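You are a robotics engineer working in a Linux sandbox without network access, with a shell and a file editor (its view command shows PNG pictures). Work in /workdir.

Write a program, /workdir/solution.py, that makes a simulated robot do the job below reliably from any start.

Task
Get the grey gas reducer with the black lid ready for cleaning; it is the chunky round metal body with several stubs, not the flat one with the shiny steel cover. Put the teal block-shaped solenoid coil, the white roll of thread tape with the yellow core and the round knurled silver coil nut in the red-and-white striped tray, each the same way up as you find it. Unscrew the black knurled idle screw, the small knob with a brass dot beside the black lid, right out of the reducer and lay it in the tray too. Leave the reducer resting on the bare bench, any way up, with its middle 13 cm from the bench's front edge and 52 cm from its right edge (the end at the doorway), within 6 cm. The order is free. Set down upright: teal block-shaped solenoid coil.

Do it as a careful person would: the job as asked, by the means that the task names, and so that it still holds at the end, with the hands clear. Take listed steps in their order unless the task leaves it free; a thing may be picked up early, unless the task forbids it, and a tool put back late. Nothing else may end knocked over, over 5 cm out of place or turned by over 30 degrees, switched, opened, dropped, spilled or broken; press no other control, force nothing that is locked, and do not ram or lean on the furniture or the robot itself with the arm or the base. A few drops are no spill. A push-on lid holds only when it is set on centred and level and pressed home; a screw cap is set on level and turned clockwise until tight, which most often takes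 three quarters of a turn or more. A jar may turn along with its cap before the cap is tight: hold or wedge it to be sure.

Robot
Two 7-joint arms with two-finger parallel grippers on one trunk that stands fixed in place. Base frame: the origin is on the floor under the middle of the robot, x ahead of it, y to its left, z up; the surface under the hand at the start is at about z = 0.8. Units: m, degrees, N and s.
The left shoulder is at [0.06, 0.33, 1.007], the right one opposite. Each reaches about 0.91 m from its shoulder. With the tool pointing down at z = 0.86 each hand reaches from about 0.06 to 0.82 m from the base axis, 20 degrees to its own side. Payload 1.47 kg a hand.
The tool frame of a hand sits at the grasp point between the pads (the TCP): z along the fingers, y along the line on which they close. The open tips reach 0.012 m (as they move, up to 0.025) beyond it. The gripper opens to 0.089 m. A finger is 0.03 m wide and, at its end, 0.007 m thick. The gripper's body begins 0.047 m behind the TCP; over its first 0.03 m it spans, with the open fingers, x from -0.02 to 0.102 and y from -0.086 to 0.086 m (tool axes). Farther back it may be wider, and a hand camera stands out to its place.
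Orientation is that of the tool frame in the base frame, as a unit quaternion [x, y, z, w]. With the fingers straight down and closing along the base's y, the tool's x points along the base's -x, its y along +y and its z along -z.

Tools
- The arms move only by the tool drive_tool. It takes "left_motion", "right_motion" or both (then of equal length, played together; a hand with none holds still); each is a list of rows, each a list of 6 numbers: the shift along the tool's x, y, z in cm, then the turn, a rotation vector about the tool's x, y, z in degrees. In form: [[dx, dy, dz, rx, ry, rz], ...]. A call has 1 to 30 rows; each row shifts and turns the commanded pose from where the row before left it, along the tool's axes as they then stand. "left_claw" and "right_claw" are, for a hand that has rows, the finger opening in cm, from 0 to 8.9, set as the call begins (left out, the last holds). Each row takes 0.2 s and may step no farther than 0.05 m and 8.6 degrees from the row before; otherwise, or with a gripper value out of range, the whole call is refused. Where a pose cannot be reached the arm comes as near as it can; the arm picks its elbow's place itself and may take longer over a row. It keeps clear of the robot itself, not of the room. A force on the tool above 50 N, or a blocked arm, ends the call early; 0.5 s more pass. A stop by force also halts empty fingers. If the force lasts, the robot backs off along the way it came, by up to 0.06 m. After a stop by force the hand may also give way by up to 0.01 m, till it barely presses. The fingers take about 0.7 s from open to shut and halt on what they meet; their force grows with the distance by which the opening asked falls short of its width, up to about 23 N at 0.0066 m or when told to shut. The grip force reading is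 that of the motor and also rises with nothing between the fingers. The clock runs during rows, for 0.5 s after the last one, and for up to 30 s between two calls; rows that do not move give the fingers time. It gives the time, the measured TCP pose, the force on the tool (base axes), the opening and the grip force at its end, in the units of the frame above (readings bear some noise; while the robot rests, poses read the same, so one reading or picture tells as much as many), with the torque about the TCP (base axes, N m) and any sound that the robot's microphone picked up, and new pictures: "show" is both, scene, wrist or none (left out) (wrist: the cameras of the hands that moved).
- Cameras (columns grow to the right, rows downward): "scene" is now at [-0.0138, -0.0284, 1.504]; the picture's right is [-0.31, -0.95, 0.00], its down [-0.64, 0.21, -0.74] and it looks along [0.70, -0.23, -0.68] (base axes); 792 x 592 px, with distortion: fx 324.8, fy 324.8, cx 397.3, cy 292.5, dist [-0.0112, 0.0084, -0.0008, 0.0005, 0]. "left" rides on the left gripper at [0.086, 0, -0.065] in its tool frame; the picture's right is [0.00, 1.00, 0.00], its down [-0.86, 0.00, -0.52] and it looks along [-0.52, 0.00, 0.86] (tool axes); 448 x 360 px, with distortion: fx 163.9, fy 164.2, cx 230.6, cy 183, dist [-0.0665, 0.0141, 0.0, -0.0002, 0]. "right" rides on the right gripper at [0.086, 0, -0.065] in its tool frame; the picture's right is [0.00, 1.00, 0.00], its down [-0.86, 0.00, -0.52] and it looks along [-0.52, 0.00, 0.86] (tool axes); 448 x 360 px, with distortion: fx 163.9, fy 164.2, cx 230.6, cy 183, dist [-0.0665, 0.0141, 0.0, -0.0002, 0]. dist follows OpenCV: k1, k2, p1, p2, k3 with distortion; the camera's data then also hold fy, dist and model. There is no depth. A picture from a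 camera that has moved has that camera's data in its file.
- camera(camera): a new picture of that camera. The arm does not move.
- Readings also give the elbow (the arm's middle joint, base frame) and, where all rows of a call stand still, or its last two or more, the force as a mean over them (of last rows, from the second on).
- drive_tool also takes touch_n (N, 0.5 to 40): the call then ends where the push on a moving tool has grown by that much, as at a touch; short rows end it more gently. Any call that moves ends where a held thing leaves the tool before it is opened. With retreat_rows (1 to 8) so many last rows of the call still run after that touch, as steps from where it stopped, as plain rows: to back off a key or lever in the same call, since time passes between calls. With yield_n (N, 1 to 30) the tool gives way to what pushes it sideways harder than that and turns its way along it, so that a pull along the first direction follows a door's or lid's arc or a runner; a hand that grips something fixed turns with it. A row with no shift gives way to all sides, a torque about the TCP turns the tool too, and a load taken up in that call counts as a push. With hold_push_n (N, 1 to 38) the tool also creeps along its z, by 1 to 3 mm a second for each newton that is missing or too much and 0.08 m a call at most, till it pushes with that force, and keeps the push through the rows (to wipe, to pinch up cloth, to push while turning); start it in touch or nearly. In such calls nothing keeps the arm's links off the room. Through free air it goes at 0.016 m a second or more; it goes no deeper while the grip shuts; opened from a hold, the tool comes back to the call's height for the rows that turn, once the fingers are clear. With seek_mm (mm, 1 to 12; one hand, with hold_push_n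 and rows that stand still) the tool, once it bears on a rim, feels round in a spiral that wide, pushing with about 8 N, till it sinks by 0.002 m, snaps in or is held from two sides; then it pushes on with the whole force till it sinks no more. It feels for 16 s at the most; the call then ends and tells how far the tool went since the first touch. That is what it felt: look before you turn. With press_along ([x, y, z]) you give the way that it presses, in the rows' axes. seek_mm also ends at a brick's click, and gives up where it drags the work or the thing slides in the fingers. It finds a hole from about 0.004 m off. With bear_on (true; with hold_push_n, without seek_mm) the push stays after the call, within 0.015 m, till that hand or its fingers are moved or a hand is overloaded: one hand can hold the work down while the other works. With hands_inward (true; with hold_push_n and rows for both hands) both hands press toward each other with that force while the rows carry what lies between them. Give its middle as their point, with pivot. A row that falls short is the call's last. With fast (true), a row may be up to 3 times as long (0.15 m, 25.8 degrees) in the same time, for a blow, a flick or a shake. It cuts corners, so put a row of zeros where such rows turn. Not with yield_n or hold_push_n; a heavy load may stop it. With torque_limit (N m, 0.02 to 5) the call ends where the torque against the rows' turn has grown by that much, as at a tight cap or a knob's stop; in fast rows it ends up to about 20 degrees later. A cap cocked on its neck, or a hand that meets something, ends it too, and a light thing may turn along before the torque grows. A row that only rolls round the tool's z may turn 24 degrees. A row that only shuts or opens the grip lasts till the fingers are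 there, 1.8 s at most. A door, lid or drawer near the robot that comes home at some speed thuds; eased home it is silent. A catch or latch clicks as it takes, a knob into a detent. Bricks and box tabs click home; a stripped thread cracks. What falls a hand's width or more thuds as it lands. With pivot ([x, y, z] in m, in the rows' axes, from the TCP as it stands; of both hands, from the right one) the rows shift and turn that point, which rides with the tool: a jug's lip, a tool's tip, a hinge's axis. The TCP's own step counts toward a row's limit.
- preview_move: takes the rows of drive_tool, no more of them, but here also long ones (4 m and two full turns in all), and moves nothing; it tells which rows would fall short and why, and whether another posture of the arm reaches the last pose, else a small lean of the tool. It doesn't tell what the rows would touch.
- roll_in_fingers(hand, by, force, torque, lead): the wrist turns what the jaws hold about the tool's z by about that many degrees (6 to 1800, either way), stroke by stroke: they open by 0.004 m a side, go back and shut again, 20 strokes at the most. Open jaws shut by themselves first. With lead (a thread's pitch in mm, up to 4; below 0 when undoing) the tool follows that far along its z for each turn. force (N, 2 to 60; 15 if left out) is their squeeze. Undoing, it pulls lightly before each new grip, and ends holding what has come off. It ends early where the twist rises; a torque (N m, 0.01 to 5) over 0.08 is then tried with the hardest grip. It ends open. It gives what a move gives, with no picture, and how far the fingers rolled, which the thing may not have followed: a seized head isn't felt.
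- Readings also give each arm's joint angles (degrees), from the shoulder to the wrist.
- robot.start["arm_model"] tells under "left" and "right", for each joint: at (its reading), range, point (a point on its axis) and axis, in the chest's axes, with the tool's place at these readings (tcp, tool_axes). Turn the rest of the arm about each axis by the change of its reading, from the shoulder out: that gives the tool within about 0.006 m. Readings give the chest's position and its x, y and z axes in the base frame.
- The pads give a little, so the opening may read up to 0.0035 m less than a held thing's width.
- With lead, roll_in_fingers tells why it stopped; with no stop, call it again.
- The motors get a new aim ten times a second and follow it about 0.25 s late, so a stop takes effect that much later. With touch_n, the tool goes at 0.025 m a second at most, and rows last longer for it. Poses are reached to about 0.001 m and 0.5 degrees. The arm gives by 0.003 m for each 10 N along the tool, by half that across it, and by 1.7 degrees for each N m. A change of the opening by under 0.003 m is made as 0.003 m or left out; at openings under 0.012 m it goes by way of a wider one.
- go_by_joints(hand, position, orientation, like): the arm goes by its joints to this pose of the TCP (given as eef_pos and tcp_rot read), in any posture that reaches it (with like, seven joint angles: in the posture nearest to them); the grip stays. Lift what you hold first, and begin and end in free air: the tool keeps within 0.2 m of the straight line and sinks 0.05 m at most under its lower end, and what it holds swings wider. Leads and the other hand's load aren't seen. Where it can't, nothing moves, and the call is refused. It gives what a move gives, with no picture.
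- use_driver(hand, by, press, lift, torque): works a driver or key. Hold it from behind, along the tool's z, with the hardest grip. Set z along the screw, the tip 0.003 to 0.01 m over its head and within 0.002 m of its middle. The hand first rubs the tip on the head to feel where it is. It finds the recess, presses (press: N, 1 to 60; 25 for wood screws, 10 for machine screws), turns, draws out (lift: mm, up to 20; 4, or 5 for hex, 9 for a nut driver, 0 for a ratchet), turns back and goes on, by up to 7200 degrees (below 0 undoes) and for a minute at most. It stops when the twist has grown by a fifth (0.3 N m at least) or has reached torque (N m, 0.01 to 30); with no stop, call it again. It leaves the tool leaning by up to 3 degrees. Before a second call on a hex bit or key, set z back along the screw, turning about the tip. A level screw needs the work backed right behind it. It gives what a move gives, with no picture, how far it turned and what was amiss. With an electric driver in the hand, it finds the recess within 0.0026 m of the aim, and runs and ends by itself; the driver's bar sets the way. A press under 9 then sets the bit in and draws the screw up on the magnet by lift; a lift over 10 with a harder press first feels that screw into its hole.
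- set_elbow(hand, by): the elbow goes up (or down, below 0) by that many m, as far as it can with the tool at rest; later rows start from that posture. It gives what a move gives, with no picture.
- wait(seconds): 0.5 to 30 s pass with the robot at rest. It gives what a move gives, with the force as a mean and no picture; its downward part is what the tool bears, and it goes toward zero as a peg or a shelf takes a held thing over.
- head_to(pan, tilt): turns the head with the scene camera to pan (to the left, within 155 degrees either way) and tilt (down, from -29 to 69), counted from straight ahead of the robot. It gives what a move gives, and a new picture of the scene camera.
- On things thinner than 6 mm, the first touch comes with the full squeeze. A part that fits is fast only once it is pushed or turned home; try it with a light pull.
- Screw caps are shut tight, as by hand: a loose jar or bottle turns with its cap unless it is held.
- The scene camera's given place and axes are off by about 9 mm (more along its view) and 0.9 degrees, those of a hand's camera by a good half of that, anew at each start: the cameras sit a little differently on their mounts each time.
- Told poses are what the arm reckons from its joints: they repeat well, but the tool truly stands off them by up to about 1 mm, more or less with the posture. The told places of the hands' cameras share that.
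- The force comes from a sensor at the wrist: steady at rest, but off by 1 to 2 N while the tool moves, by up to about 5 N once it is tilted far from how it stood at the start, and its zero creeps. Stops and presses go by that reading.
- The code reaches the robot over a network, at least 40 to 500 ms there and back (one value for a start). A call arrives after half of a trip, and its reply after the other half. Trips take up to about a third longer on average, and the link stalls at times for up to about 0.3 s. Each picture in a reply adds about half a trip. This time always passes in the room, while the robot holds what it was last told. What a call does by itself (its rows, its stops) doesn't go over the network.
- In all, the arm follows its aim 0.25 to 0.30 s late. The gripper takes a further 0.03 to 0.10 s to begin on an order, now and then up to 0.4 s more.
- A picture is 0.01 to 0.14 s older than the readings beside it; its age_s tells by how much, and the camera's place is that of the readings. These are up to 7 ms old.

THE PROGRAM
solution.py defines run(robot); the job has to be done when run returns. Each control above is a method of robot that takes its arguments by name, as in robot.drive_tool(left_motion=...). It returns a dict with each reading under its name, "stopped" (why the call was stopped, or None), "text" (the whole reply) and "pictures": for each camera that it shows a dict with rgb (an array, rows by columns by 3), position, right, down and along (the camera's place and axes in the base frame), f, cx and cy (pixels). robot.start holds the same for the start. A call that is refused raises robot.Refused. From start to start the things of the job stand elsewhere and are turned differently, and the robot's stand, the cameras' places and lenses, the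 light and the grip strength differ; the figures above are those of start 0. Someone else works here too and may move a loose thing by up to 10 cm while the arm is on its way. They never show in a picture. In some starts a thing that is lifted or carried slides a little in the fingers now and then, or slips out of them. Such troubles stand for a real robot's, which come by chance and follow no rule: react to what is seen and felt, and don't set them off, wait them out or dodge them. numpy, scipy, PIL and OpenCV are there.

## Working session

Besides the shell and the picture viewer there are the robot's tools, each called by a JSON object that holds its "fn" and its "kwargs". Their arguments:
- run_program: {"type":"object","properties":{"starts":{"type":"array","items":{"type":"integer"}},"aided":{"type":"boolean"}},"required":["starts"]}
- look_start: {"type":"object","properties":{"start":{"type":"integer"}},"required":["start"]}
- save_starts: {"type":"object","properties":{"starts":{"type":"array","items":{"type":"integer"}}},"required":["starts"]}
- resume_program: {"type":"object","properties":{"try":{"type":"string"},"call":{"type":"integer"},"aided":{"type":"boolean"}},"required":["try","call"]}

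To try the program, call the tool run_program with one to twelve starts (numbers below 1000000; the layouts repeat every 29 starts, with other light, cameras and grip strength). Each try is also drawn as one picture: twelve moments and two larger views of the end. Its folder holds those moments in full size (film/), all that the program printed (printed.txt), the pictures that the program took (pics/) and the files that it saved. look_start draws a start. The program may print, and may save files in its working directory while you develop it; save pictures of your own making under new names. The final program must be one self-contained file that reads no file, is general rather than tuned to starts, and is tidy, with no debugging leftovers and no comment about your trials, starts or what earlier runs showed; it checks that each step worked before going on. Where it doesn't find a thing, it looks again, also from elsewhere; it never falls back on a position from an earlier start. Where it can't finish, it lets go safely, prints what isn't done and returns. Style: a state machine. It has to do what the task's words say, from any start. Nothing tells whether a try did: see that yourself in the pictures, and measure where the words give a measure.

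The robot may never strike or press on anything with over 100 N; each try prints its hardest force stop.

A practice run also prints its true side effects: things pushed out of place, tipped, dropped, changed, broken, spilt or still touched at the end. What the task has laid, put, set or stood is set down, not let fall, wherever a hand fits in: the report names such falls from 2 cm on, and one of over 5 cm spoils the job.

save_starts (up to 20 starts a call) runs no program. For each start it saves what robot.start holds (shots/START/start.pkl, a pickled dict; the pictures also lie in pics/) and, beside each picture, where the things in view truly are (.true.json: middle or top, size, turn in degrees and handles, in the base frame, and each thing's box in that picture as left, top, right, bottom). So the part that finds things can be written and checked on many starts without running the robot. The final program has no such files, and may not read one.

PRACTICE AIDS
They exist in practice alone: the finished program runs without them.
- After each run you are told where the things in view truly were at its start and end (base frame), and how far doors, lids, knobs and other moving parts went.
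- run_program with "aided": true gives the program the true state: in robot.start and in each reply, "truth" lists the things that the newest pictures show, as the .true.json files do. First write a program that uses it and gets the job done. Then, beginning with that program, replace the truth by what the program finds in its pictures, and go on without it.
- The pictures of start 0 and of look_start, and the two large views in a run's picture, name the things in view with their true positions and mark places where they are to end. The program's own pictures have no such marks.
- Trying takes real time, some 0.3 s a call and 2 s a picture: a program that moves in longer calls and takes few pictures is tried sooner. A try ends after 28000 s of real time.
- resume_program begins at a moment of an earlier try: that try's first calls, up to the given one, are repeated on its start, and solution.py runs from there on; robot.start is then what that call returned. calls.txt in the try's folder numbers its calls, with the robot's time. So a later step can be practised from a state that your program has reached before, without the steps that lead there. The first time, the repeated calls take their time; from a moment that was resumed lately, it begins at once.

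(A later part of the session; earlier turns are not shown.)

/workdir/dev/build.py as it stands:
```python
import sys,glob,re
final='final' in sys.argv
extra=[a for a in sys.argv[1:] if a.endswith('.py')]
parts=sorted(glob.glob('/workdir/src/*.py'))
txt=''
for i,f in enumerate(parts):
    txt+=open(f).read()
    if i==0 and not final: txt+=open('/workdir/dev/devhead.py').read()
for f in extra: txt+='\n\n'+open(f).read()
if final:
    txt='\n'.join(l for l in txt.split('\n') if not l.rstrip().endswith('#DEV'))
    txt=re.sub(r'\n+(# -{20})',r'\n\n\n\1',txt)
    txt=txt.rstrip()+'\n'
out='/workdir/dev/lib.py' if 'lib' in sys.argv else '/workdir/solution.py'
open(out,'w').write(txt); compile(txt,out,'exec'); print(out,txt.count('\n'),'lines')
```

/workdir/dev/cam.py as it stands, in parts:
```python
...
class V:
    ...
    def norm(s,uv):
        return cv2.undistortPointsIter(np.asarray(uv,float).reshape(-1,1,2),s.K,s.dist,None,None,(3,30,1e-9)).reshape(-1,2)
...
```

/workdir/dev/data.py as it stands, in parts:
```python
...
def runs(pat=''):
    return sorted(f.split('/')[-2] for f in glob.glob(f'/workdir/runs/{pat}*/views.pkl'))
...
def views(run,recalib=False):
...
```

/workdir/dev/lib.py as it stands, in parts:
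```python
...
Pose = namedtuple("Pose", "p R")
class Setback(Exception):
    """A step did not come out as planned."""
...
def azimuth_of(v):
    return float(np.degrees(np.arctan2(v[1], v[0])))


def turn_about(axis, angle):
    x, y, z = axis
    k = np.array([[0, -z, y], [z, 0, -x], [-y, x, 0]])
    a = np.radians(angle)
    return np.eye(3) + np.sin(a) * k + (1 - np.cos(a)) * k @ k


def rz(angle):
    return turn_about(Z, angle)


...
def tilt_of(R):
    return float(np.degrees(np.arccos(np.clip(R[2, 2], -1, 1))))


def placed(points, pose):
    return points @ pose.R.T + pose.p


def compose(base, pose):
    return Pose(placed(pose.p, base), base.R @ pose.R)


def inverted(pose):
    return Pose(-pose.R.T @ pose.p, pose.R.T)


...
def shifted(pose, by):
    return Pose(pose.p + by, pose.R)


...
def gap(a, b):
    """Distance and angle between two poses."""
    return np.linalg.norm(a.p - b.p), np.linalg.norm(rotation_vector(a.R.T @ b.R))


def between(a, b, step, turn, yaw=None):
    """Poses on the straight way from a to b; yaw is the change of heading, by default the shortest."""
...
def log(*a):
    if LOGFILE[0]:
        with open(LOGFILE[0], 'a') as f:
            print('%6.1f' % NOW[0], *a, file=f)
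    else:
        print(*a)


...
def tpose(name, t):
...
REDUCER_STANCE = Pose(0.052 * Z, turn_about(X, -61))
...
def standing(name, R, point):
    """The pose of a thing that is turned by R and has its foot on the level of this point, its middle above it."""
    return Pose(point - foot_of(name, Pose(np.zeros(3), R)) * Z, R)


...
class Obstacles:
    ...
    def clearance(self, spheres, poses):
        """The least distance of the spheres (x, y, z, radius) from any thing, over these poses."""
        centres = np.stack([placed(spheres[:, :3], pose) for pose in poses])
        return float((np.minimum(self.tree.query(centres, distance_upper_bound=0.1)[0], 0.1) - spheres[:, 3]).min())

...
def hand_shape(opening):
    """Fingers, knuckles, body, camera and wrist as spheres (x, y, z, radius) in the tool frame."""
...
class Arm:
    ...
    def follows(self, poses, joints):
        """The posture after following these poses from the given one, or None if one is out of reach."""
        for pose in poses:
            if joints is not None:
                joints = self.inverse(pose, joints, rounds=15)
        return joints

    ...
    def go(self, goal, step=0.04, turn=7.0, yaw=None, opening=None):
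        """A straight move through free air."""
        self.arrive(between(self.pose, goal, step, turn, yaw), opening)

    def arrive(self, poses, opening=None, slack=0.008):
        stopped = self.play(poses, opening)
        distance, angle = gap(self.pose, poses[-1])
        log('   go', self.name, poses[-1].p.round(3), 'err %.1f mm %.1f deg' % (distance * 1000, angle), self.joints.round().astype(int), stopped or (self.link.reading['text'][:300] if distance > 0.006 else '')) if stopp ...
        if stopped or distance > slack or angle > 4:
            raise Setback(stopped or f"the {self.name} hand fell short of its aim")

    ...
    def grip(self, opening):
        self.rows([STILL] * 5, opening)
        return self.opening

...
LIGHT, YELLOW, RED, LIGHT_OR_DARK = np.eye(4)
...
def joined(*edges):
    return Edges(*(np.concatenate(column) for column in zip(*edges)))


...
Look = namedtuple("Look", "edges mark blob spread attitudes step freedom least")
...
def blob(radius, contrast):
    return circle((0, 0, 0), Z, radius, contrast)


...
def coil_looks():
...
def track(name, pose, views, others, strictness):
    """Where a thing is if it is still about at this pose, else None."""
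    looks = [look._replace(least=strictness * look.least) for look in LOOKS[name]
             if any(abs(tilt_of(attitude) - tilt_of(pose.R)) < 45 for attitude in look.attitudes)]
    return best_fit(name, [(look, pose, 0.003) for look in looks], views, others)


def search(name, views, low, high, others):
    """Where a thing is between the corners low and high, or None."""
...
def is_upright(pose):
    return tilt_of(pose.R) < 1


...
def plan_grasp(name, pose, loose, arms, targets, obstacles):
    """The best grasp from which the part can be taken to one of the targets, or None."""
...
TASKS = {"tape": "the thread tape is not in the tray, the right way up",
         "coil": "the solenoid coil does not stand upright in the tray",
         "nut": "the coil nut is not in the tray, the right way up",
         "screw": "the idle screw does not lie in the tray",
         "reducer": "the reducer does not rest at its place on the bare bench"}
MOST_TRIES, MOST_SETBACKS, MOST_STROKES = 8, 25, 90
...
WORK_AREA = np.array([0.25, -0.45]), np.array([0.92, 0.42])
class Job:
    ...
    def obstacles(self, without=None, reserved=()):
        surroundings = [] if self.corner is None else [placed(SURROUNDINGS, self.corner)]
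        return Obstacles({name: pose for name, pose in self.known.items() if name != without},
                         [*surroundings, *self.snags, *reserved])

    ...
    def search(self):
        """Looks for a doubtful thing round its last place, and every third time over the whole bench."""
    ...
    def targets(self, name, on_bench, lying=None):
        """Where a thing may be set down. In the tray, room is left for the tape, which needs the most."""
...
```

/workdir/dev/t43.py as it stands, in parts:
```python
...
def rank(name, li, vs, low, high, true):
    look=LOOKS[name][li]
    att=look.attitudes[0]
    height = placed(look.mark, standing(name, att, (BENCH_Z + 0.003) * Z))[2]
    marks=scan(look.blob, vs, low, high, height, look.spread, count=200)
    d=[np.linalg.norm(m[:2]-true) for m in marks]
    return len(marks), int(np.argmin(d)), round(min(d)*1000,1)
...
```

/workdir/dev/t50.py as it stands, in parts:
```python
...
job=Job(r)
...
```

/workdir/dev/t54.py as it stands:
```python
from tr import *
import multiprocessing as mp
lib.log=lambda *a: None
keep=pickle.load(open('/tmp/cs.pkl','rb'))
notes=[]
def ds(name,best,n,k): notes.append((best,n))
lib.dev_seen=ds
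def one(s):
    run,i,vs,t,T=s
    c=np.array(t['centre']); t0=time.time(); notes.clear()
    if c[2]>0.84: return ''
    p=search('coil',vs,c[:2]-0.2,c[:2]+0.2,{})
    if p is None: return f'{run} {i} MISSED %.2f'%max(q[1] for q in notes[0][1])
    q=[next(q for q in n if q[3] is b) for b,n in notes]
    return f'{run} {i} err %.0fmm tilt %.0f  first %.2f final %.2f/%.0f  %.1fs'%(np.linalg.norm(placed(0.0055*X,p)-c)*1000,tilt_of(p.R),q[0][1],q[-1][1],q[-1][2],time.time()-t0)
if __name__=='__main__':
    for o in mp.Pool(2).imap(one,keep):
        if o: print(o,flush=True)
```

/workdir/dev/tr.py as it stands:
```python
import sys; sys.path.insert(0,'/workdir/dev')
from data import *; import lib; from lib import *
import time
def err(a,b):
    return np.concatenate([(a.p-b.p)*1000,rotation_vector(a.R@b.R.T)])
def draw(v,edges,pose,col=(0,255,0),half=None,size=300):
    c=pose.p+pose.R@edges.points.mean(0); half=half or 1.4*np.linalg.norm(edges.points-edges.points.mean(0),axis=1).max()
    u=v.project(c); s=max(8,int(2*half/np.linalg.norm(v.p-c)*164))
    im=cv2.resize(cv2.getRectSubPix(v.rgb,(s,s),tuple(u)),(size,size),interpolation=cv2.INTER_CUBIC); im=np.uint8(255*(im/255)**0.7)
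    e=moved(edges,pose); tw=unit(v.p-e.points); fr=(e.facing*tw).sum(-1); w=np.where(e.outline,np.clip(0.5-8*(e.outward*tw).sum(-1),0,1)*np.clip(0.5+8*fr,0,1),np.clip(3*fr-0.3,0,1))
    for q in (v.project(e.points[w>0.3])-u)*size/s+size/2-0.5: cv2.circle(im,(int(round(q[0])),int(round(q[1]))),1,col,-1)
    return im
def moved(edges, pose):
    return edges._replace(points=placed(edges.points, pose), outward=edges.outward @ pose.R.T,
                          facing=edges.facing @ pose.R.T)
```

```bash
cd /workdir && python3 - <<'EOF'
import sys
sys.path.insert(0,'dev'); from sub import sub
sub('35','''def coil_looks():
''','''def coil_looks():
    """Upright with all its details, or tipped over and known by its box alone."""
''')
sub('35','''    tipped = [turn_about(X, 90), turn_about(X, -90), turn_about(Y, -90), turn_about(Y, 69)]
''','''    tipped = [turn_about(X, 90), turn_about(Y, 69)]
''')
sub('35','''            Look(edges, np.zeros(3), blob(21, -2 * RED), 0.006, tipped, 15, "xyzabc", 0.45)]''','''            Look(joined(*faces), np.zeros(3), blob(21, -2 * RED), 0.006, tipped, 15, "xyzabc", 0.45)]''')
sub('35','''    if name == "coil" and found is not None and not is_upright(found):  # its box looks alike from all sides
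''','''    if name == "coil" and found is not None and not is_upright(found):  # the details tell which way round the box is
''')
sub('35','''LOOKS[name][-1], twin''','''LOOKS[name][0], twin''')
EOF
python3 dev/build.py lib; cd dev; time python3 t54.py
```

```text
/workdir/dev/lib.py 1699 lines
023_start20 20 err 2mm tilt 91  first 0.65 final 0.59/149  7.5s
023_start20 25 err 2mm tilt 90  first 0.64 final 0.59/159  8.5s
023_start20 33 err 2mm tilt 89  first 0.70 final 0.62/151  8.0s
023_start20 39 err 2mm tilt 89  first 0.77 final 0.58/141  8.9s
023_start20 51 err 3mm tilt 89  first 0.77 final 0.59/163  8.0s
023_start20 67 err 3mm tilt 93  first 0.76 final 0.52/76  7.7s
023_start21 20 err 2mm tilt 90  first 0.61 final 0.53/135  7.9s
023_start21 28 err 2mm tilt 90  first 0.64 final 0.61/150  7.1s
023_start21 33 err 2mm tilt 90  first 0.64 final 0.63/153  7.4s
023_start21 39 err 2mm tilt 89  first 0.73 final 0.55/138  8.2s
023_start21 51 err 2mm tilt 88  first 0.73 final 0.58/140  7.9s
023_start21 67 err 3mm tilt 94  first 0.74 final 0.52/78  8.3s
023_start22 20 err 3mm tilt 90  first 0.62 final 0.58/148  8.7s
023_start22 26 err 3mm tilt 87  first 0.63 final 0.64/179  7.9s
023_start22 32 err 2mm tilt 90  first 0.72 final 0.70/170  7.3s
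023_start22 38 err 2mm tilt 90  first 0.72 final 0.65/160  7.5s
023_start22 44 err 3mm tilt 88  first 0.80 final 0.62/171  7.9s
023_start22 56 err 2mm tilt 91  first 0.74 final 0.68/141  7.9s
023_start22 72 err 2mm tilt 88  first 0.75 final 0.61/97  8.5s
023_start23 20 err 2mm tilt 91  first 0.68 final 0.65/161  7.8s
023_start23 28 err 2mm tilt 90  first 0.70 final 0.68/165  7.4s
023_start23 33 err 2mm tilt 90  first 0.71 final 0.69/168  7.5s
023_start23 39 MISSED 0.70
023_start23 45 err 2mm tilt 89  first 0.78 final 0.61/158  8.2s
023_start23 52 MISSED 0.53
023_start23 56 MISSED 0.59
023_start23 61 MISSED 0.28
023_start23 73 err 5mm tilt 97  first 0.69 final 0.47/71  8.3s
023_start23 77 MISSED 0.67
023_start24 20 err 2mm tilt 91  first 0.66 final 0.58/148  8.2s
023_start24 28 err 2mm tilt 91  first 0.69 final 0.68/167  7.9s
023_start24 33 err 2mm tilt 90  first 0.69 final 0.67/164  7.8s
023_start24 39 err 2mm tilt 90  first 0.77 final 0.59/159  8.6s
023_start24 51 err 2mm tilt 89  first 0.77 final 0.61/147  7.9s
023_start24 76 MISSED 0.67
024_start21 26 err 3mm tilt 87  first 0.63 final 0.60/133  7.4s
024_start23 20 err 2mm tilt 91  first 0.67 final 0.66/164  8.4s
024_start24 20 err 1mm tilt 90  first 0.68 final 0.63/158  7.4s
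024_start25 22 err 2mm tilt 89  first 0.65 final 0.59/148  8.0s
047_start20 10 err 3mm tilt 62  first 0.63 final 0.48/126  8.5s
047_start20 24 err 1mm tilt 66  first 0.69 final 0.61/155  7.7s
053_start207 20 err 2mm tilt 88  first 0.69 final 0.65/184  7.9s
053_start207 34 err 3mm tilt 92  first 0.68 final 0.63/176  8.1s
053_start207 41 err 2mm tilt 90  first 0.68 final 0.63/163  7.6s
053_start207 54 err 4mm tilt 96  first 0.76 final 0.48/99  8.3s
053_start207 64 err 4mm tilt 94  first 0.80 final 0.50/112  8.7s
053_start207 69 err 13mm tilt 93  first 0.81 final 0.46/110  8.6s
053_start207 74 err 3mm tilt 88  first 0.80 final 0.46/113  9.0s
053_start207 79 err 11mm tilt 90  first 0.80 final 0.45/113  8.5s
053_start207 84 err 4mm tilt 89  first 0.81 final 0.45/112  9.1s
053_start207 100 err 3mm tilt 87  first 0.77 final 0.65/126  8.1s
real	3m24.275s
user	6m34.816s
sys	0m1.249s
```

```bash
cd /workdir/dev && cat > t55.py <<'EOF'
from tr import *
import multiprocessing as mp
lib.log=lambda *a: None
notes=[]
def ds(name,best,n,k): notes.append((best,n))
lib.dev_seen=ds
def q(): 
    b,n=notes[-1]
    if b is None: return 'MISS %.2f'%max(x[1] for x in n)
    x=next(x for x in n if x[3] is b); return '%.2f/%.0f'%(x[1],x[2])
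def one(run):
    try: recs=views(run)
    except Exception as e: return f'{run} {e}'
    if 'coil' not in recs[7]['truth']: return run+' no truth'
    T=tpose('coil',recs[7]['truth']['coil']); out=run
    p=search('coil',[r['v'] for r in recs[:8]],*WORK_AREA,{})
    rival=max([x[1] for x in notes[0 if len(notes)==1 else -1][1] if np.linalg.norm(x[3].p-T.p)>0.015 and x[0]],default=0)
    out+=' survey '+q()+(' %.1fmm %.0fdeg'%(gap(p,T)[0]*1000,gap(p,T)[1]) if p else '')+' rival %.2f |'%rival
    for r in recs:
        t=r['truth'].get('coil')
        if r['task']=='coil' and ('follow_part' in r['chain'] or 'set_down' in r['chain']) and t['tilt']<5:
            T=tpose('coil',t); p=track('coil',shifted(T,np.array([0.001,-0.001,0])),[r['v']],{},0.7 if 'follow_part' in r['chain'] else 1.0)
            out+=(' S' if 'set_down' in r['chain'] else ' ')+q()+('(%.1f,%.0f)'%(gap(p,T)[0]*1000,gap(p,T)[1]) if p else '')
    vs=[r for r in recs if 'inspect' in r['chain'] and 'look_round' in r['chain']][:4]
    if vs and vs[-1]['truth']['coil']['tilt']<5:
        T=tpose('coil',vs[-1]['truth']['coil']); track('coil',T,[r['v'] for r in vs],{},1.0); out+=' | insp '+q()
    return out
if __name__=='__main__':
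    for o in mp.Pool(2).imap(one,runs('048')+runs('04[0-6]')[::2]): print(o,flush=True)
EOF
time python3 t55.py
```

```text
048_start200 survey 0.70/423 3.4mm 0deg rival 0.19 | 0.63/56(1.3,1) 0.63/57(1.4,0) S0.56/54(0.2,1) | insp 0.57/198
048_start201 survey 0.81/535 1.9mm 1deg rival 0.25 | 0.69/60(0.8,1) 0.68/61(0.7,1) S0.59/57(0.7,3) | insp 0.64/225
048_start202 survey 0.73/485 2.8mm 0deg rival 0.22 | 0.64/57(1.3,0) 0.65/59(1.6,0) S0.55/52(0.5,1) | insp 0.57/201
048_start203 survey 0.80/481 0.6mm 0deg rival 0.25 | 0.68/60(0.4,0) 0.69/64(1.0,1) 0.66/66(1.4,2) 0.68/64(0.9,0) S0.60/55(0.6,2) | insp 0.67/245
048_start204 survey 0.82/487 1.5mm 1deg rival 0.26 | 0.69/61(1.5,1) 0.71/67(1.6,1) S0.59/56(2.2,5) | insp 0.62/216
048_start205 survey 0.77/493 2.3mm 2deg rival 0.24 | 0.66/58(1.5,1) 0.66/59(1.4,1) S0.57/55(1.3,3) | insp 0.62/217
048_start206 survey 0.76/498 1.8mm 0deg rival 0.00 | 0.66/58(1.2,0) MISS 0.34 0.66/63(1.3,0) 0.67/63(1.9,1) S0.57/50(2.1,1) | insp 0.60/211
048_start207 survey 0.81/546 2.2mm 1deg rival 0.00 | 0.69/61(1.4,1) 0.69/64(1.2,1) S0.60/57(0.5,1) | insp 0.63/219
048_start208 survey 0.77/520 3.1mm 1deg rival 0.24 | 0.68/60(1.8,1) 0.68/62(1.8,1) S0.57/55(0.7,4) | insp 0.61/216
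048_start209 survey 0.74/504 0.8mm 1deg rival 0.48 | 0.66/58(0.5,0) 0.66/61(0.6,1) S0.57/55(0.7,2) | insp 0.58/203
048_start210 survey 0.78/510 1.9mm 1deg rival 0.23 | 0.66/59(0.5,0) 0.68/63(1.0,1) S0.58/56(0.7,3) | insp 0.61/214
048_start211 survey 0.80/501 1.7mm 1deg rival 0.24 | 0.68/59(0.1,1) 0.68/62(0.4,1) S0.56/54(1.3,6) | insp 0.65/227
040_start115 survey 0.79/516 0.9mm 1deg rival 0.24 | 0.67/59(0.6,1) 0.67/62(0.5,1) S0.66/64(0.8,1) | insp 0.67/236
040_start20 survey 0.76/457 1.9mm 0deg rival 0.22 | 0.67/59(1.5,1) 0.67/63(1.7,1) S0.56/54(0.7,6) | insp 0.61/222multiprocessing.pool.RemoteTraceback: 
"""
Traceback (most recent call last):
  File "/workdir/dev/t55.py", line 14, in one
    if 'coil' not in recs[7]['truth']: return run+' no truth'
                     ~~~~^^^
IndexError: list index out of range
"""

The above exception was the direct cause of the following exception:

Traceback (most recent call last):
  File "/workdir/dev/t55.py", line 29, in <module>
    for o in mp.Pool(2).imap(one,runs('048')+runs('04[0-6]')[::2]): print(o,flush=True)
             ~~~~~~~~~~~~~~~^^^^^^^^^^^^^^^^^^^^^^^^^^^^^^^^^^^^^^
IndexError: list index out of range

real	0m51.823s
user	1m40.276s
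sys	0m1.360s
```

```bash
cd /workdir && grep -n coil runs/048_start206/log.txt | head -14 | cut -c1-150; python3 - <<'EOF'
import sys
sys.path.insert(0,'dev'); from sub import sub
sub('35','''UPRIGHT, 10, "xyzabc", 0.45),
            Look(joined(*faces)''','''UPRIGHT, 10, "xyzabc", 0.42),
            Look(joined(*faces)''')
EOF
python3 dev/build.py lib; cat > dev/t56.py <<'EOF'
from t50 import *
def setup2(cx,cy,red):
    job.corner=Pose(np.array([cx,cy,0.8]),np.eye(3))
    tray=Pose(np.array([cx+0.13,cy+0.28,0.8]),rz(90))
    job.known={'tray':tray,'reducer':Pose(np.array([cx+0.453,cy+0.432,0.857]),rz(168)@REDUCER_STANCE.R)}
    job.known['tape']=standing('tape',tray.R,placed(np.array([0.002,0,0.002]),tray))
ATT={'x+':turn_about(X,90),'x-':turn_about(X,-90),'up':turn_about(Y,-90),'lean':turn_about(Y,66)}
def one(a):
    k,top,cx,cy,dx,dy=a; setup2(cx,cy,0)
    A=ATT[k]; A=rz(top-azimuth_of(A[:,2]))@A
    pose=standing('coil',A,np.array([cx+dx,cy+dy,0.8]))
    job.known['coil']=pose
    ob=job.obstacles('coil')
    for ob_,lo in ((False,False),(True,False)):
        g=plan_grasp('coil',pose,lo,(job.right,job.left),job.targets('coil',ob_,None),ob)
        if g: return ('B' if ob_ else 'T')+g.arm.name[0]+'%02d'%round(180-tilt_of(g.pose.R))+('t' if g.opening-g.width<0.01 else ' ')
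    return '---- '
if __name__=='__main__':
    pool=mp.Pool(2)
    print('top      ',' '.join('%5d'%t for t in range(0,360,30)))
    for cx,cy in ((0.33,-0.35),(0.28,-0.45)):
      for k in ('x+','up','lean'):
        print('%-4s %.2f'%(k,cx),' '.join(pool.map(one,[(k,top,cx,cy,0.15,0.48) for top in range(0,360,30)])),flush=True)
EOF
cd dev; time python3 t56.py
```

```text
6:  19.8    saw coil 8 views 0.72/457 err [ 0.1 -0.6 -1.5] yaw 0.4 tilt 0/0 rival 0.24/49 at [ 0.687 -0.195  0.827]
25:  75.0 APPROACH_PART coil
27:  85.2    saw coil 1 views 0.63/55 err [-0.5 -1.  -1.5] yaw 0.1 tilt 0/0 
28:  85.2 PICK_PART coil
29:  86.3    ~ coil [0.645, -0.052, 0.825] -125.0 0 -> [0.646, 0.013, 0.825] -129.0 0
30:  86.3    missed coil 1 views rival 0.02/2 at [ 0.641 -0.057  0.823] truth [0.646, 0.013, 0.825]
31:  87.5    ~ coil [0.646, 0.013, 0.825] -129.0 0 -> [0.645, 0.033, 0.825] -127.0 0
32:  87.5 CHOOSE coil
33:  87.5 SEARCH coil
34: 104.2    saw coil 4 views 0.71/237 err [-1.1 -0.9 -1.3] yaw -0.7 tilt 1/0 rival 0.26/60 at [ 0.491 -0.23   0.817]
35: 104.2 CHOOSE coil
36: 104.2 APPROACH_PART coil
38: 119.4    saw coil 1 views 0.62/59 err [-0.7 -0.9 -1.3] yaw -0.4 tilt 0/0 
39: 119.4 PICK_PART coil
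/workdir/dev/lib.py 1699 lines
top           0    30    60    90   120   150   180   210   240   270   300   330
x+   0.33 Tl30  Tl30  Tl30  Tl70  Tr30  Tr30  Tr70  Tr20  Tl20  Tr20  Tr20  Tr30 
up   0.33 Tl30  Tl30  Tl30  Tl70  Tr30  Tr30  Tr70  Tr30  Tl20  Tr20  Tr20  Tr30 
lean 0.33 Tr16  Tr06  Tr06  Tr16  Tr26  Tr36  Tr46  Tr46  Tr46  Tr46  Tr46  Tr36 
x+   0.28 Tr30  Tr30  Tr30  Tr30  Tr30  Tr30  Tr70  Tl20  Tr20  Tr20  Tr20  Tr30 
up   0.28 Tr30  Tr30  Tr30  Tr30  Tr30  Tr30  Tr70  Tl30  Tl20  Tr20  Tr20  Tr30 
lean 0.28 Tr36  Tr26  Tr26  Tr36  Tr36  Tr36  Tr46  Tr46  Tr46  Tr46  Tr16  Tr36 
real	0m48.635s
user	1m33.175s
sys	0m0.108s
```

```bash
cd /workdir && python3 - <<'EOF'
import sys
sys.path.insert(0,'dev'); from sub import sub
sub('50','''        self.task = min(open_tasks, key=lambda task: self.postponed[task] + self.tries[task] // 4)
''','''        self.task = min(open_tasks, key=self.rank)
''')
sub('50','''    def postpone(self):
''','''    def rank(self, task):
        """A task that does not get on lets others go first. The reducer waits, as it takes up the spare room."""
        return self.postponed[task] + self.tries[task] // 4 + (task == "reducer")

    def postpone(self):
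''')
sub('50','MOST_TRIES, MOST_SETBACKS, MOST_STROKES = 8, 25, 90','MOST_TRIES, MOST_SETBACKS, MOST_STROKES = 12, 25, 90')
EOF
cat dev/e21.py; echo ------; cat dev/e22.py; echo ------; cat dev/e29.py; echo -----; cat dev/e25.py; echo ----; cat dev/build.py
```

```text
# practice: let go of each part once, near the tray's wall
import random as _random
_dropped = set()
def dev_carry(job, way):
    name = job.hold.name
    if name in _dropped or name not in DROP or job.hold.lying is not None:
        return
    _dropped.add(name)
    rng = _random.Random(hash((round(float(job.link.robot.start['right_eef_pos'][0]), 4), len(_dropped), SEED)))
    want = 0.053 + rng.uniform(*DROP[name])
    tray = job.known['tray']
    for i, pose in enumerate(way):
        c = relative(Pose(placed(job.hold.load, pose).mean(0), pose.R), tray).p
        if abs(c[1]) < want and abs(c[0]) < 0.13:
            break
    last = way[i]; d = want - abs(c[1])
    part = way[:i] + [shifted(last, d * X)]
    log('   INJECT', name, round(want - 0.053, 3))
    job.arm.arrive(part)
    job.arm.grip(job.hold.width + 0.012)
    job.arm.grip(job.hold.width - 0.010)
    job.link.reading['stopped'] = 'the held thing left the tool'
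    raise Setback('injected drop')
DROP = {'tape': (-0.025, 0.02), 'coil': (-0.016, 0.016), 'nut': (0.006, 0.02), 'screw': (0.0, 0.02)}
SEED = 1
------
del TASKS['screw'], TASKS['reducer']
------
_init = Job.__init__
def _i(self, robot):
    _init(self, robot)
    self.screw_is_out = True
    self.postponed['tape'] = 1
Job.__init__ = _i
-----
del TASKS['screw'], TASKS['nut']
Job.inspect = lambda self: (setattr(self, 'inspected', True), State.CHOOSE)[1]
----
import sys,glob,re
final='final' in sys.argv
extra=[a for a in sys.argv[1:] if a.endswith('.py')]
parts=sorted(glob.glob('/workdir/src/*.py'))
txt=''
for i,f in enumerate(parts):
    txt+=open(f).read()
    if i==0 and not final: txt+=open('/workdir/dev/devhead.py').read()
for f in extra: txt+='\n\n'+open(f).read()
if final:
    txt='\n'.join(l for l in txt.split('\n') if not l.rstrip().endswith('#DEV'))
    txt=re.sub(r'\n+(# -{20})',r'\n\n\n\1',txt)
    txt=txt.rstrip()+'\n'
out='/workdir/dev/lib.py' if 'lib' in sys.argv else '/workdir/solution.py'
open(out,'w').write(txt); compile(txt,out,'exec'); print(out,txt.count('\n'),'lines')
```

```bash
cd /workdir && cat > dev/e32.py <<'EOF'
# practice: let the coil fall tilted, once, somewhere on its way
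import random as _random
_dropped = set()
def dev_carry(job, way):
    name = job.hold.name
    if name != 'coil' or name in _dropped:
        return
    _dropped.add(name)
    rng = _random.Random(hash((round(float(job.link.robot.start['right_eef_pos'][0]), 4), 3)))
    k = max(5, int(len(way) * rng.uniform(0.5, 0.95)))
    job.arm.arrive(way[:k])
    here = job.arm.pose
    coil = compose(here, inverted(job.hold.tool))
    options = [(axis, sign) for axis in (0, 0, 0, 1) for sign in (-1, 1)]
    rng.shuffle(options)
    for axis, sign in options:
        T = turn_about(coil.R[:, axis], sign * 58)
        goal = Pose(coil.p + T @ (here.p - coil.p) + 0.012 * Z, T @ here.R)
        w = between(here, goal, 0.01, 6.0)
        if tilt_of(goal.R) > 105 and job.arm.follows(w, job.arm.joints) is not None and job.obstacles().clearance(hand_shape(0.06), w) > 0.005 and placed(hand_shape(0.06)[:, :3], goal)[:, 2].min() > 0.84:
            log('   INJECT', axis, sign, k, len(way))
            job.arm.arrive(w)
            break
    job.arm.grip(job.hold.width + 0.03)
    job.arm.go(shifted(job.arm.pose, 0.04 * Z))
    job.arm.go(Pose(job.arm.pose.p, here.R))
    job.arm.grip(job.hold.width - 0.010)
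    job.link.reading['stopped'] = 'the held thing left the tool'
    raise Setback('injected drop')
del TASKS['screw'], TASKS['nut']
EOF
python3 dev/build.py dev/e32.py
```

```text
/workdir/solution.py 1735 lines
```

{"fn": "run_program", "kwargs": {"starts": [200,201,202,203,204,205,206,207,208,209,210,211], "aided": true}}

```text
start 200: the program ran to its end; ended at 438 s after 192 calls; force stops 0; side effects: none; picture: runs/054_start200/film.png
truly, at the start (base frame, m): teal solenoid coil middle [0.645, -0.002, 0.825], turned -125.0 degrees; striped card tray top [0.46, -0.07, 0.802], turned -90.0 degrees; thread tape spool middle [0.626, 0.142, 0.813], turned 171.0 degrees; knurled coil nut middle [0.705, -0.06, 0.811], turned -90.0 degrees; black-lidded gas reducer middle [0.783, 0.082, 0.857], turned 168.0 degrees; bench front strip top [0.46, 0.28, 0.8], turned -90.0 degrees; striped card tray middle [0.46, -0.07, 0.81], turned -90.0 degrees; black knurled idle screw middle [0.707, 0.069, 0.912], turned 168.0 degrees; hex key middle [0.625, -0.131, 0.807], turned -88.0 degrees
truly, at the end (base frame, m): teal solenoid coil middle [0.465, -0.117, 0.824], turned -180.0 degrees; striped card tray top [0.456, -0.07, 0.802], turned -89.0 degrees; thread tape spool middle [0.459, -0.069, 0.812], turned -52.0 degrees; knurled coil nut middle [0.705, -0.06, 0.811], turned -90.0 degrees; black-lidded gas reducer middle [0.464, 0.172, 0.852], turned -177.0 degrees; bench front strip top [0.46, 0.28, 0.8], turned -90.0 degrees; cotton waste wad middle [0.672, 0.758, 0.82]
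truly, parts that move: pliers jaw turns from 0 (shut) to 32 (open) degrees: 0 at the start, 0 to 0 on the way, 0 at the end

start 201: the program ran to its end; ended at 341 s after 128 calls; force stops 0; side effects: none; picture: runs/054_start201/film.png
truly, at the start (base frame, m): teal solenoid coil middle [0.595, -0.052, 0.825], turned -125.0 degrees; striped card tray top [0.41, -0.12, 0.802], turned -90.0 degrees; thread tape spool middle [0.569, 0.125, 0.813], turned 106.0 degrees; knurled coil nut middle [0.655, -0.11, 0.811], turned -90.0 degrees; black-lidded gas reducer middle [0.733, 0.032, 0.857], turned 168.0 degrees; bench front strip top [0.41, 0.23, 0.8], turned -90.0 degrees; striped card tray middle [0.41, -0.12, 0.81], turned -90.0 degrees; black knurled idle screw middle [0.657, 0.019, 0.912], turned 168.0 degrees; hex key middle [0.575, -0.181, 0.807], turned -88.0 degrees
truly, at the end (base frame, m): teal solenoid coil middle [0.413, -0.178, 0.824], turned 0.0 degrees; striped card tray top [0.41, -0.12, 0.802], turned -90.0 degrees; thread tape spool middle [0.413, -0.119, 0.812], turned 104.0 degrees; knurled coil nut middle [0.655, -0.11, 0.811], turned -90.0 degrees; black-lidded gas reducer middle [0.41, 0.121, 0.852], turned -177.0 degrees; bench front strip top [0.41, 0.23, 0.8], turned -90.0 degrees; cotton waste wad middle [0.622, 0.708, 0.82]
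truly, parts that move: pliers jaw turns from 0 (shut) to 32 (open) degrees: 0 at the start, 0 to 0 on the way, 0 at the end

start 202: the program ran to its end; ended at 408 s after 158 calls; force stops 0; side effects: none; picture: runs/054_start202/film.png
truly, at the start (base frame, m): teal solenoid coil middle [0.595, -0.052, 0.825], turned -125.0 degrees; striped card tray top [0.41, -0.12, 0.802], turned -90.0 degrees; thread tape spool middle [0.582, 0.117, 0.813], turned -180.0 degrees; knurled coil nut middle [0.655, -0.11, 0.811], turned -90.0 degrees; black-lidded gas reducer middle [0.733, 0.032, 0.857], turned 168.0 degrees; bench front strip top [0.41, 0.23, 0.8], turned -90.0 degrees; striped card tray middle [0.41, -0.12, 0.81], turned -90.0 degrees; hex key middle [0.575, -0.181, 0.807], turned -88.0 degrees; black knurled idle screw middle [0.657, 0.019, 0.912], turned 168.0 degrees; green screwdriver middle [0.612, -0.266, 0.817], turned -107.0 degrees
truly, at the end (base frame, m): teal solenoid coil middle [0.413, -0.167, 0.824], turned 3.0 degrees; striped card tray top [0.408, -0.113, 0.802], turned -88.0 degrees; thread tape spool middle [0.395, -0.052, 0.812], turned -117.0 degrees; knurled coil nut middle [0.655, -0.11, 0.811], turned -90.0 degrees; black-lidded gas reducer middle [0.415, 0.123, 0.852], turned -178.0 degrees; bench front strip top [0.41, 0.23, 0.8], turned -90.0 degrees; cotton waste wad middle [0.622, 0.708, 0.82]
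truly, parts that move: pliers jaw turns from 0 (shut) to 32 (open) degrees: 0 at the start, 0 to 0 on the way, 0 at the end

start 203: the program ran to its end; ended at 421 s after 169 calls; force stops 0; side effects: none; picture: runs/054_start203/film.png
truly, at the start (base frame, m): teal solenoid coil middle [0.595, -0.002, 0.825], turned -125.0 degrees; striped card tray top [0.41, -0.07, 0.802], turned -90.0 degrees; thread tape spool middle [0.575, 0.105, 0.813], turned -152.0 degrees; knurled coil nut middle [0.655, -0.06, 0.811], turned -90.0 degrees; black-lidded gas reducer middle [0.733, 0.082, 0.857], turned 168.0 degrees; bench front strip top [0.41, 0.28, 0.8], turned -90.0 degrees; striped card tray middle [0.41, -0.07, 0.81], turned -90.0 degrees; black knurled idle screw middle [0.657, 0.069, 0.912], turned 168.0 degrees; hex key middle [0.575, -0.131, 0.807], turned -88.0 degrees; green screwdriver middle [0.612, -0.216, 0.817], turned -107.0 degrees
truly, at the end (base frame, m): teal solenoid coil middle [0.412, -0.116, 0.824], turned 180.0 degrees; striped card tray top [0.408, -0.07, 0.802], turned -90.0 degrees; thread tape spool middle [0.408, -0.068, 0.812], turned -16.0 degrees; knurled coil nut middle [0.655, -0.06, 0.811], turned -90.0 degrees; black-lidded gas reducer middle [0.422, 0.164, 0.852], turned 176.0 degrees; bench front strip top [0.41, 0.28, 0.8], turned -90.0 degrees; cotton waste wad middle [0.622, 0.758, 0.82]; floral cloth middle [0.718, 0.428, 0.804], its own corners [[0.534, 0.634, 0.801], [0.549, 0.22, 0.801], [0.893, 0.22, 0.801], [0.877, 0.644, 0.801]], 84% lying open
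truly, parts that move: pliers jaw turns from 0 (shut) to 32 (open) degrees: 0 at the start, 0 to 0 on the way, 0 at the end

start 204: the program ran to its end; ended at 285 s after 112 calls; force stops 0; side effects: teal solenoid coil was let fall 5 cm into its place; picture: runs/054_start204/film.png
truly, at the start (base frame, m): teal solenoid coil middle [0.645, -0.002, 0.825], turned -125.0 degrees; striped card tray top [0.46, -0.07, 0.802], turned -90.0 degrees; thread tape spool middle [0.62, 0.134, 0.813], turned -114.0 degrees; knurled coil nut middle [0.705, -0.06, 0.811], turned -90.0 degrees; black-lidded gas reducer middle [0.783, 0.082, 0.857], turned 168.0 degrees; bench front strip top [0.46, 0.28, 0.8], turned -90.0 degrees; striped card tray middle [0.46, -0.07, 0.81], turned -90.0 degrees; hex key middle [0.625, -0.131, 0.807], turned -88.0 degrees
truly, at the end (base frame, m): teal solenoid coil middle [0.491, -0.111, 0.824], turned -177.0 degrees; striped card tray top [0.461, -0.07, 0.802], turned -90.0 degrees; thread tape spool middle [0.45, -0.049, 0.812], turned -25.0 degrees; knurled coil nut middle [0.705, -0.06, 0.811], turned -90.0 degrees; black-lidded gas reducer middle [0.461, 0.17, 0.852], turned -177.0 degrees; bench front strip top [0.46, 0.28, 0.8], turned -90.0 degrees; cotton waste wad middle [0.672, 0.758, 0.82]
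truly, parts that move: pliers jaw turns from 0 (shut) to 32 (open) degrees: 0 at the start, 0 to 0 on the way, 0 at the end

start 205: the program ran to its end; ended at 316 s after 129 calls; force stops 0; side effects: none; picture: runs/054_start205/film.png
truly, at the start (base frame, m): teal solenoid coil middle [0.595, -0.052, 0.825], turned -125.0 degrees; striped card tray top [0.41, -0.12, 0.802], turned -90.0 degrees; thread tape spool middle [0.572, 0.027, 0.813], turned 75.0 degrees; knurled coil nut middle [0.655, -0.11, 0.811], turned -90.0 degrees; black-lidded gas reducer middle [0.733, 0.032, 0.857], turned 168.0 degrees; bench front strip top [0.41, 0.23, 0.8], turned -90.0 degrees; striped card tray middle [0.41, -0.12, 0.81], turned -90.0 degrees; black knurled idle screw middle [0.657, 0.019, 0.912], turned 168.0 degrees; hex key middle [0.575, -0.181, 0.807], turned -88.0 degrees; green screwdriver middle [0.612, -0.266, 0.817], turned -107.0 degrees
truly, at the end (base frame, m): teal solenoid coil middle [0.413, -0.165, 0.824], turned -180.0 degrees; striped card tray top [0.41, -0.12, 0.802], turned -90.0 degrees; thread tape spool middle [0.412, -0.118, 0.812], turned 92.0 degrees; knurled coil nut middle [0.655, -0.11, 0.811], turned -90.0 degrees; black-lidded gas reducer middle [0.411, 0.121, 0.852], turned -177.0 degrees; bench front strip top [0.41, 0.23, 0.8], turned -90.0 degrees; cotton waste wad middle [0.622, 0.708, 0.82]
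truly, parts that move: pliers jaw turns from 0 (shut) to 32 (open) degrees: 0 at the start, 0 to 0 on the way, 0 at the end

start 206: the program ran to its end; ended at 422 s after 167 calls; force stops 0; side effects: none; picture: runs/054_start206/film.png
truly, at the start (base frame, m): teal solenoid coil middle [0.645, -0.052, 0.825], turned -125.0 degrees; striped card tray top [0.46, -0.12, 0.802], turned -90.0 degrees; thread tape spool middle [0.627, 0.063, 0.813], turned 78.0 degrees; knurled coil nut middle [0.705, -0.11, 0.811], turned -90.0 degrees; black-lidded gas reducer middle [0.783, 0.032, 0.857], turned 168.0 degrees; bench front strip top [0.46, 0.23, 0.8], turned -90.0 degrees; striped card tray middle [0.46, -0.12, 0.81], turned -90.0 degrees; black knurled idle screw middle [0.707, 0.019, 0.912], turned 168.0 degrees
truly, at the end (base frame, m): teal solenoid coil middle [0.461, -0.178, 0.824], turned 0.0 degrees; striped card tray top [0.459, -0.119, 0.802], turned -90.0 degrees; thread tape spool middle [0.437, -0.056, 0.812], turned -132.0 degrees; knurled coil nut middle [0.705, -0.11, 0.811], turned -90.0 degrees; black-lidded gas reducer middle [0.459, 0.121, 0.852], turned -177.0 degrees; bench front strip top [0.46, 0.23, 0.8], turned -90.0 degrees; cotton waste wad middle [0.672, 0.708, 0.82]
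truly, parts that move: pliers jaw turns from 0 (shut) to 32 (open) degrees: 0 at the start, 0 to 0 on the way, 0 at the end

start 207: the program ran to its end; ended at 414 s after 168 calls; force stops 0; side effects: none; picture: runs/054_start207/film.png
truly, at the start (base frame, m): teal solenoid coil middle [0.595, -0.052, 0.825], turned -125.0 degrees; striped card tray top [0.41, -0.12, 0.802], turned -90.0 degrees; thread tape spool middle [0.567, 0.086, 0.813], turned 172.0 degrees; knurled coil nut middle [0.655, -0.11, 0.811], turned -90.0 degrees; black-lidded gas reducer middle [0.733, 0.032, 0.857], turned 168.0 degrees; bench front strip top [0.41, 0.23, 0.8], turned -90.0 degrees; striped card tray middle [0.41, -0.12, 0.81], turned -90.0 degrees; black knurled idle screw middle [0.657, 0.019, 0.912], turned 168.0 degrees; hex key middle [0.575, -0.181, 0.807], turned -88.0 degrees
truly, at the end (base frame, m): teal solenoid coil middle [0.411, -0.169, 0.824], turned -91.0 degrees; striped card tray top [0.41, -0.12, 0.802], turned -90.0 degrees; thread tape spool middle [0.41, -0.118, 0.812], turned -98.0 degrees; knurled coil nut middle [0.655, -0.11, 0.811], turned -90.0 degrees; black-lidded gas reducer middle [0.406, 0.121, 0.852], turned -177.0 degrees; bench front strip top [0.41, 0.23, 0.8], turned -90.0 degrees; cotton waste wad middle [0.622, 0.708, 0.82]
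truly, parts that move: pliers jaw turns from 0 (shut) to 32 (open) degrees: 0 at the start, 0 to 0 on the way, 0 at the end

start 208: the program ran to its end; ended at 234 s after 102 calls; force stops 0; side effects: teal solenoid coil was let fall 5 cm into its place; picture: runs/054_start208/film.png
truly, at the start (base frame, m): teal solenoid coil middle [0.595, -0.102, 0.825], turned -125.0 degrees; striped card tray top [0.41, -0.17, 0.802], turned -90.0 degrees; thread tape spool middle [0.571, 0.049, 0.813], turned -84.0 degrees; knurled coil nut middle [0.655, -0.16, 0.811], turned -90.0 degrees; black-lidded gas reducer middle [0.733, -0.018, 0.857], turned 168.0 degrees; bench front strip top [0.41, 0.18, 0.8], turned -90.0 degrees; striped card tray middle [0.41, -0.17, 0.81], turned -90.0 degrees; black knurled idle screw middle [0.657, -0.031, 0.912], turned 168.0 degrees; hex key middle [0.575, -0.231, 0.807], turned -88.0 degrees; green screwdriver middle [0.612, -0.316, 0.817], turned -107.0 degrees
truly, at the end (base frame, m): teal solenoid coil middle [0.43, -0.229, 0.824], turned -148.0 degrees; striped card tray top [0.41, -0.17, 0.802], turned -90.0 degrees; thread tape spool middle [0.41, -0.162, 0.812], turned -52.0 degrees; knurled coil nut middle [0.655, -0.16, 0.811], turned -90.0 degrees; black-lidded gas reducer middle [0.408, 0.069, 0.852], turned -177.0 degrees; bench front strip top [0.41, 0.18, 0.8], turned -90.0 degrees; cotton waste wad middle [0.622, 0.658, 0.82]
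truly, parts that move: pliers jaw turns from 0 (shut) to 32 (open) degrees: 0 at the start, 0 to 0 on the way, 0 at the end

start 209: the program ran to its end; ended at 275 s after 125 calls; force stops 0; side effects: none; picture: runs/054_start209/film.png
truly, at the start (base frame, m): teal solenoid coil middle [0.545, -0.102, 0.825], turned -125.0 degrees; striped card tray top [0.36, -0.17, 0.802], turned -90.0 degrees; thread tape spool middle [0.524, 0.076, 0.813], turned 95.0 degrees; knurled coil nut middle [0.605, -0.16, 0.811], turned -90.0 degrees; black-lidded gas reducer middle [0.683, -0.018, 0.857], turned 168.0 degrees; bench front strip top [0.36, 0.18, 0.8], turned -90.0 degrees; striped card tray middle [0.36, -0.17, 0.81], turned -90.0 degrees; hex key middle [0.525, -0.231, 0.807], turned -88.0 degrees; black knurled idle screw middle [0.607, -0.031, 0.912], turned 168.0 degrees; green screwdriver middle [0.562, -0.316, 0.817], turned -107.0 degrees; 19 mm spanner middle [0.655, -0.288, 0.809], turned -87.0 degrees
truly, at the end (base frame, m): teal solenoid coil middle [0.364, -0.214, 0.824], turned -180.0 degrees; striped card tray top [0.36, -0.17, 0.802], turned -90.0 degrees; thread tape spool middle [0.362, -0.166, 0.812], turned 101.0 degrees; knurled coil nut middle [0.605, -0.16, 0.811], turned -90.0 degrees; black-lidded gas reducer middle [0.367, 0.064, 0.852], turned 177.0 degrees; bench front strip top [0.36, 0.18, 0.8], turned -90.0 degrees; cotton waste wad middle [0.572, 0.658, 0.82]; probe rod middle [0.734, 0.675, 0.806], slid to -0.0 (shut -0.085, open 0.0); blue jar lid middle [0.705, -0.412, 0.813], turned -90.0 degrees
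truly, parts that move: probe rod slides from -85 (shut) to 0 (open) mm: -0 at the start, -0 to -0 on the way, -0 at the end; pliers jaw turns from 0 (shut) to 32 (open) degrees: 0 at the start, 0 to 0 on the way, 0 at the end

start 210: the program ran to its end; ended at 282 s after 116 calls; force stops 0; side effects: none; picture: runs/054_start210/film.png
truly, at the start (base frame, m): teal solenoid coil middle [0.595, -0.052, 0.825], turned -125.0 degrees; striped card tray top [0.41, -0.12, 0.802], turned -90.0 degrees; thread tape spool middle [0.57, 0.122, 0.813], turned -63.0 degrees; knurled coil nut middle [0.655, -0.11, 0.811], turned -90.0 degrees; black-lidded gas reducer middle [0.733, 0.032, 0.857], turned 168.0 degrees; bench front strip top [0.41, 0.23, 0.8], turned -90.0 degrees; striped card tray middle [0.41, -0.12, 0.81], turned -90.0 degrees; black knurled idle screw middle [0.657, 0.019, 0.912], turned 168.0 degrees; hex key middle [0.575, -0.181, 0.807], turned -88.0 degrees; green screwdriver middle [0.612, -0.266, 0.817], turned -107.0 degrees
truly, at the end (base frame, m): teal solenoid coil middle [0.411, -0.176, 0.824], turned 89.0 degrees; striped card tray top [0.41, -0.12, 0.802], turned -90.0 degrees; thread tape spool middle [0.412, -0.119, 0.812], turned -62.0 degrees; knurled coil nut middle [0.655, -0.11, 0.811], turned -90.0 degrees; black-lidded gas reducer middle [0.413, 0.123, 0.852], turned -178.0 degrees; bench front strip top [0.41, 0.23, 0.8], turned -90.0 degrees; cotton waste wad middle [0.622, 0.708, 0.82]
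truly, parts that move: pliers jaw turns from 0 (shut) to 32 (open) degrees: 0 at the start, 0 to 0 on the way, 0 at the end

start 211: the program ran to its end; ended at 357 s after 140 calls; force stops 0; side effects: none; picture: runs/054_start211/film.png
truly, at the start (base frame, m): teal solenoid coil middle [0.595, -0.052, 0.825], turned -125.0 degrees; striped card tray top [0.41, -0.12, 0.802], turned -90.0 degrees; thread tape spool middle [0.57, 0.055, 0.813], turned -15.0 degrees; knurled coil nut middle [0.655, -0.11, 0.811], turned -90.0 degrees; black-lidded gas reducer middle [0.733, 0.032, 0.857], turned 168.0 degrees; bench front strip top [0.41, 0.23, 0.8], turned -90.0 degrees; striped card tray middle [0.41, -0.12, 0.81], turned -90.0 degrees; black knurled idle screw middle [0.657, 0.019, 0.912], turned 168.0 degrees; hex key middle [0.575, -0.181, 0.807], turned -88.0 degrees; green screwdriver middle [0.612, -0.266, 0.817], turned -107.0 degrees
truly, at the end (base frame, m): teal solenoid coil middle [0.412, -0.174, 0.824], turned -1.0 degrees; striped card tray top [0.408, -0.12, 0.802], turned -90.0 degrees; thread tape spool middle [0.41, -0.117, 0.812], turned -15.0 degrees; knurled coil nut middle [0.655, -0.11, 0.811], turned -90.0 degrees; black-lidded gas reducer middle [0.411, 0.12, 0.852], turned -177.0 degrees; bench front strip top [0.41, 0.23, 0.8], turned -90.0 degrees; cotton waste wad middle [0.622, 0.708, 0.82]
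truly, parts that move: pliers jaw turns from 0 (shut) to 32 (open) degrees: 0 at the start, 0 to 0 on the way, 0 at the end
```

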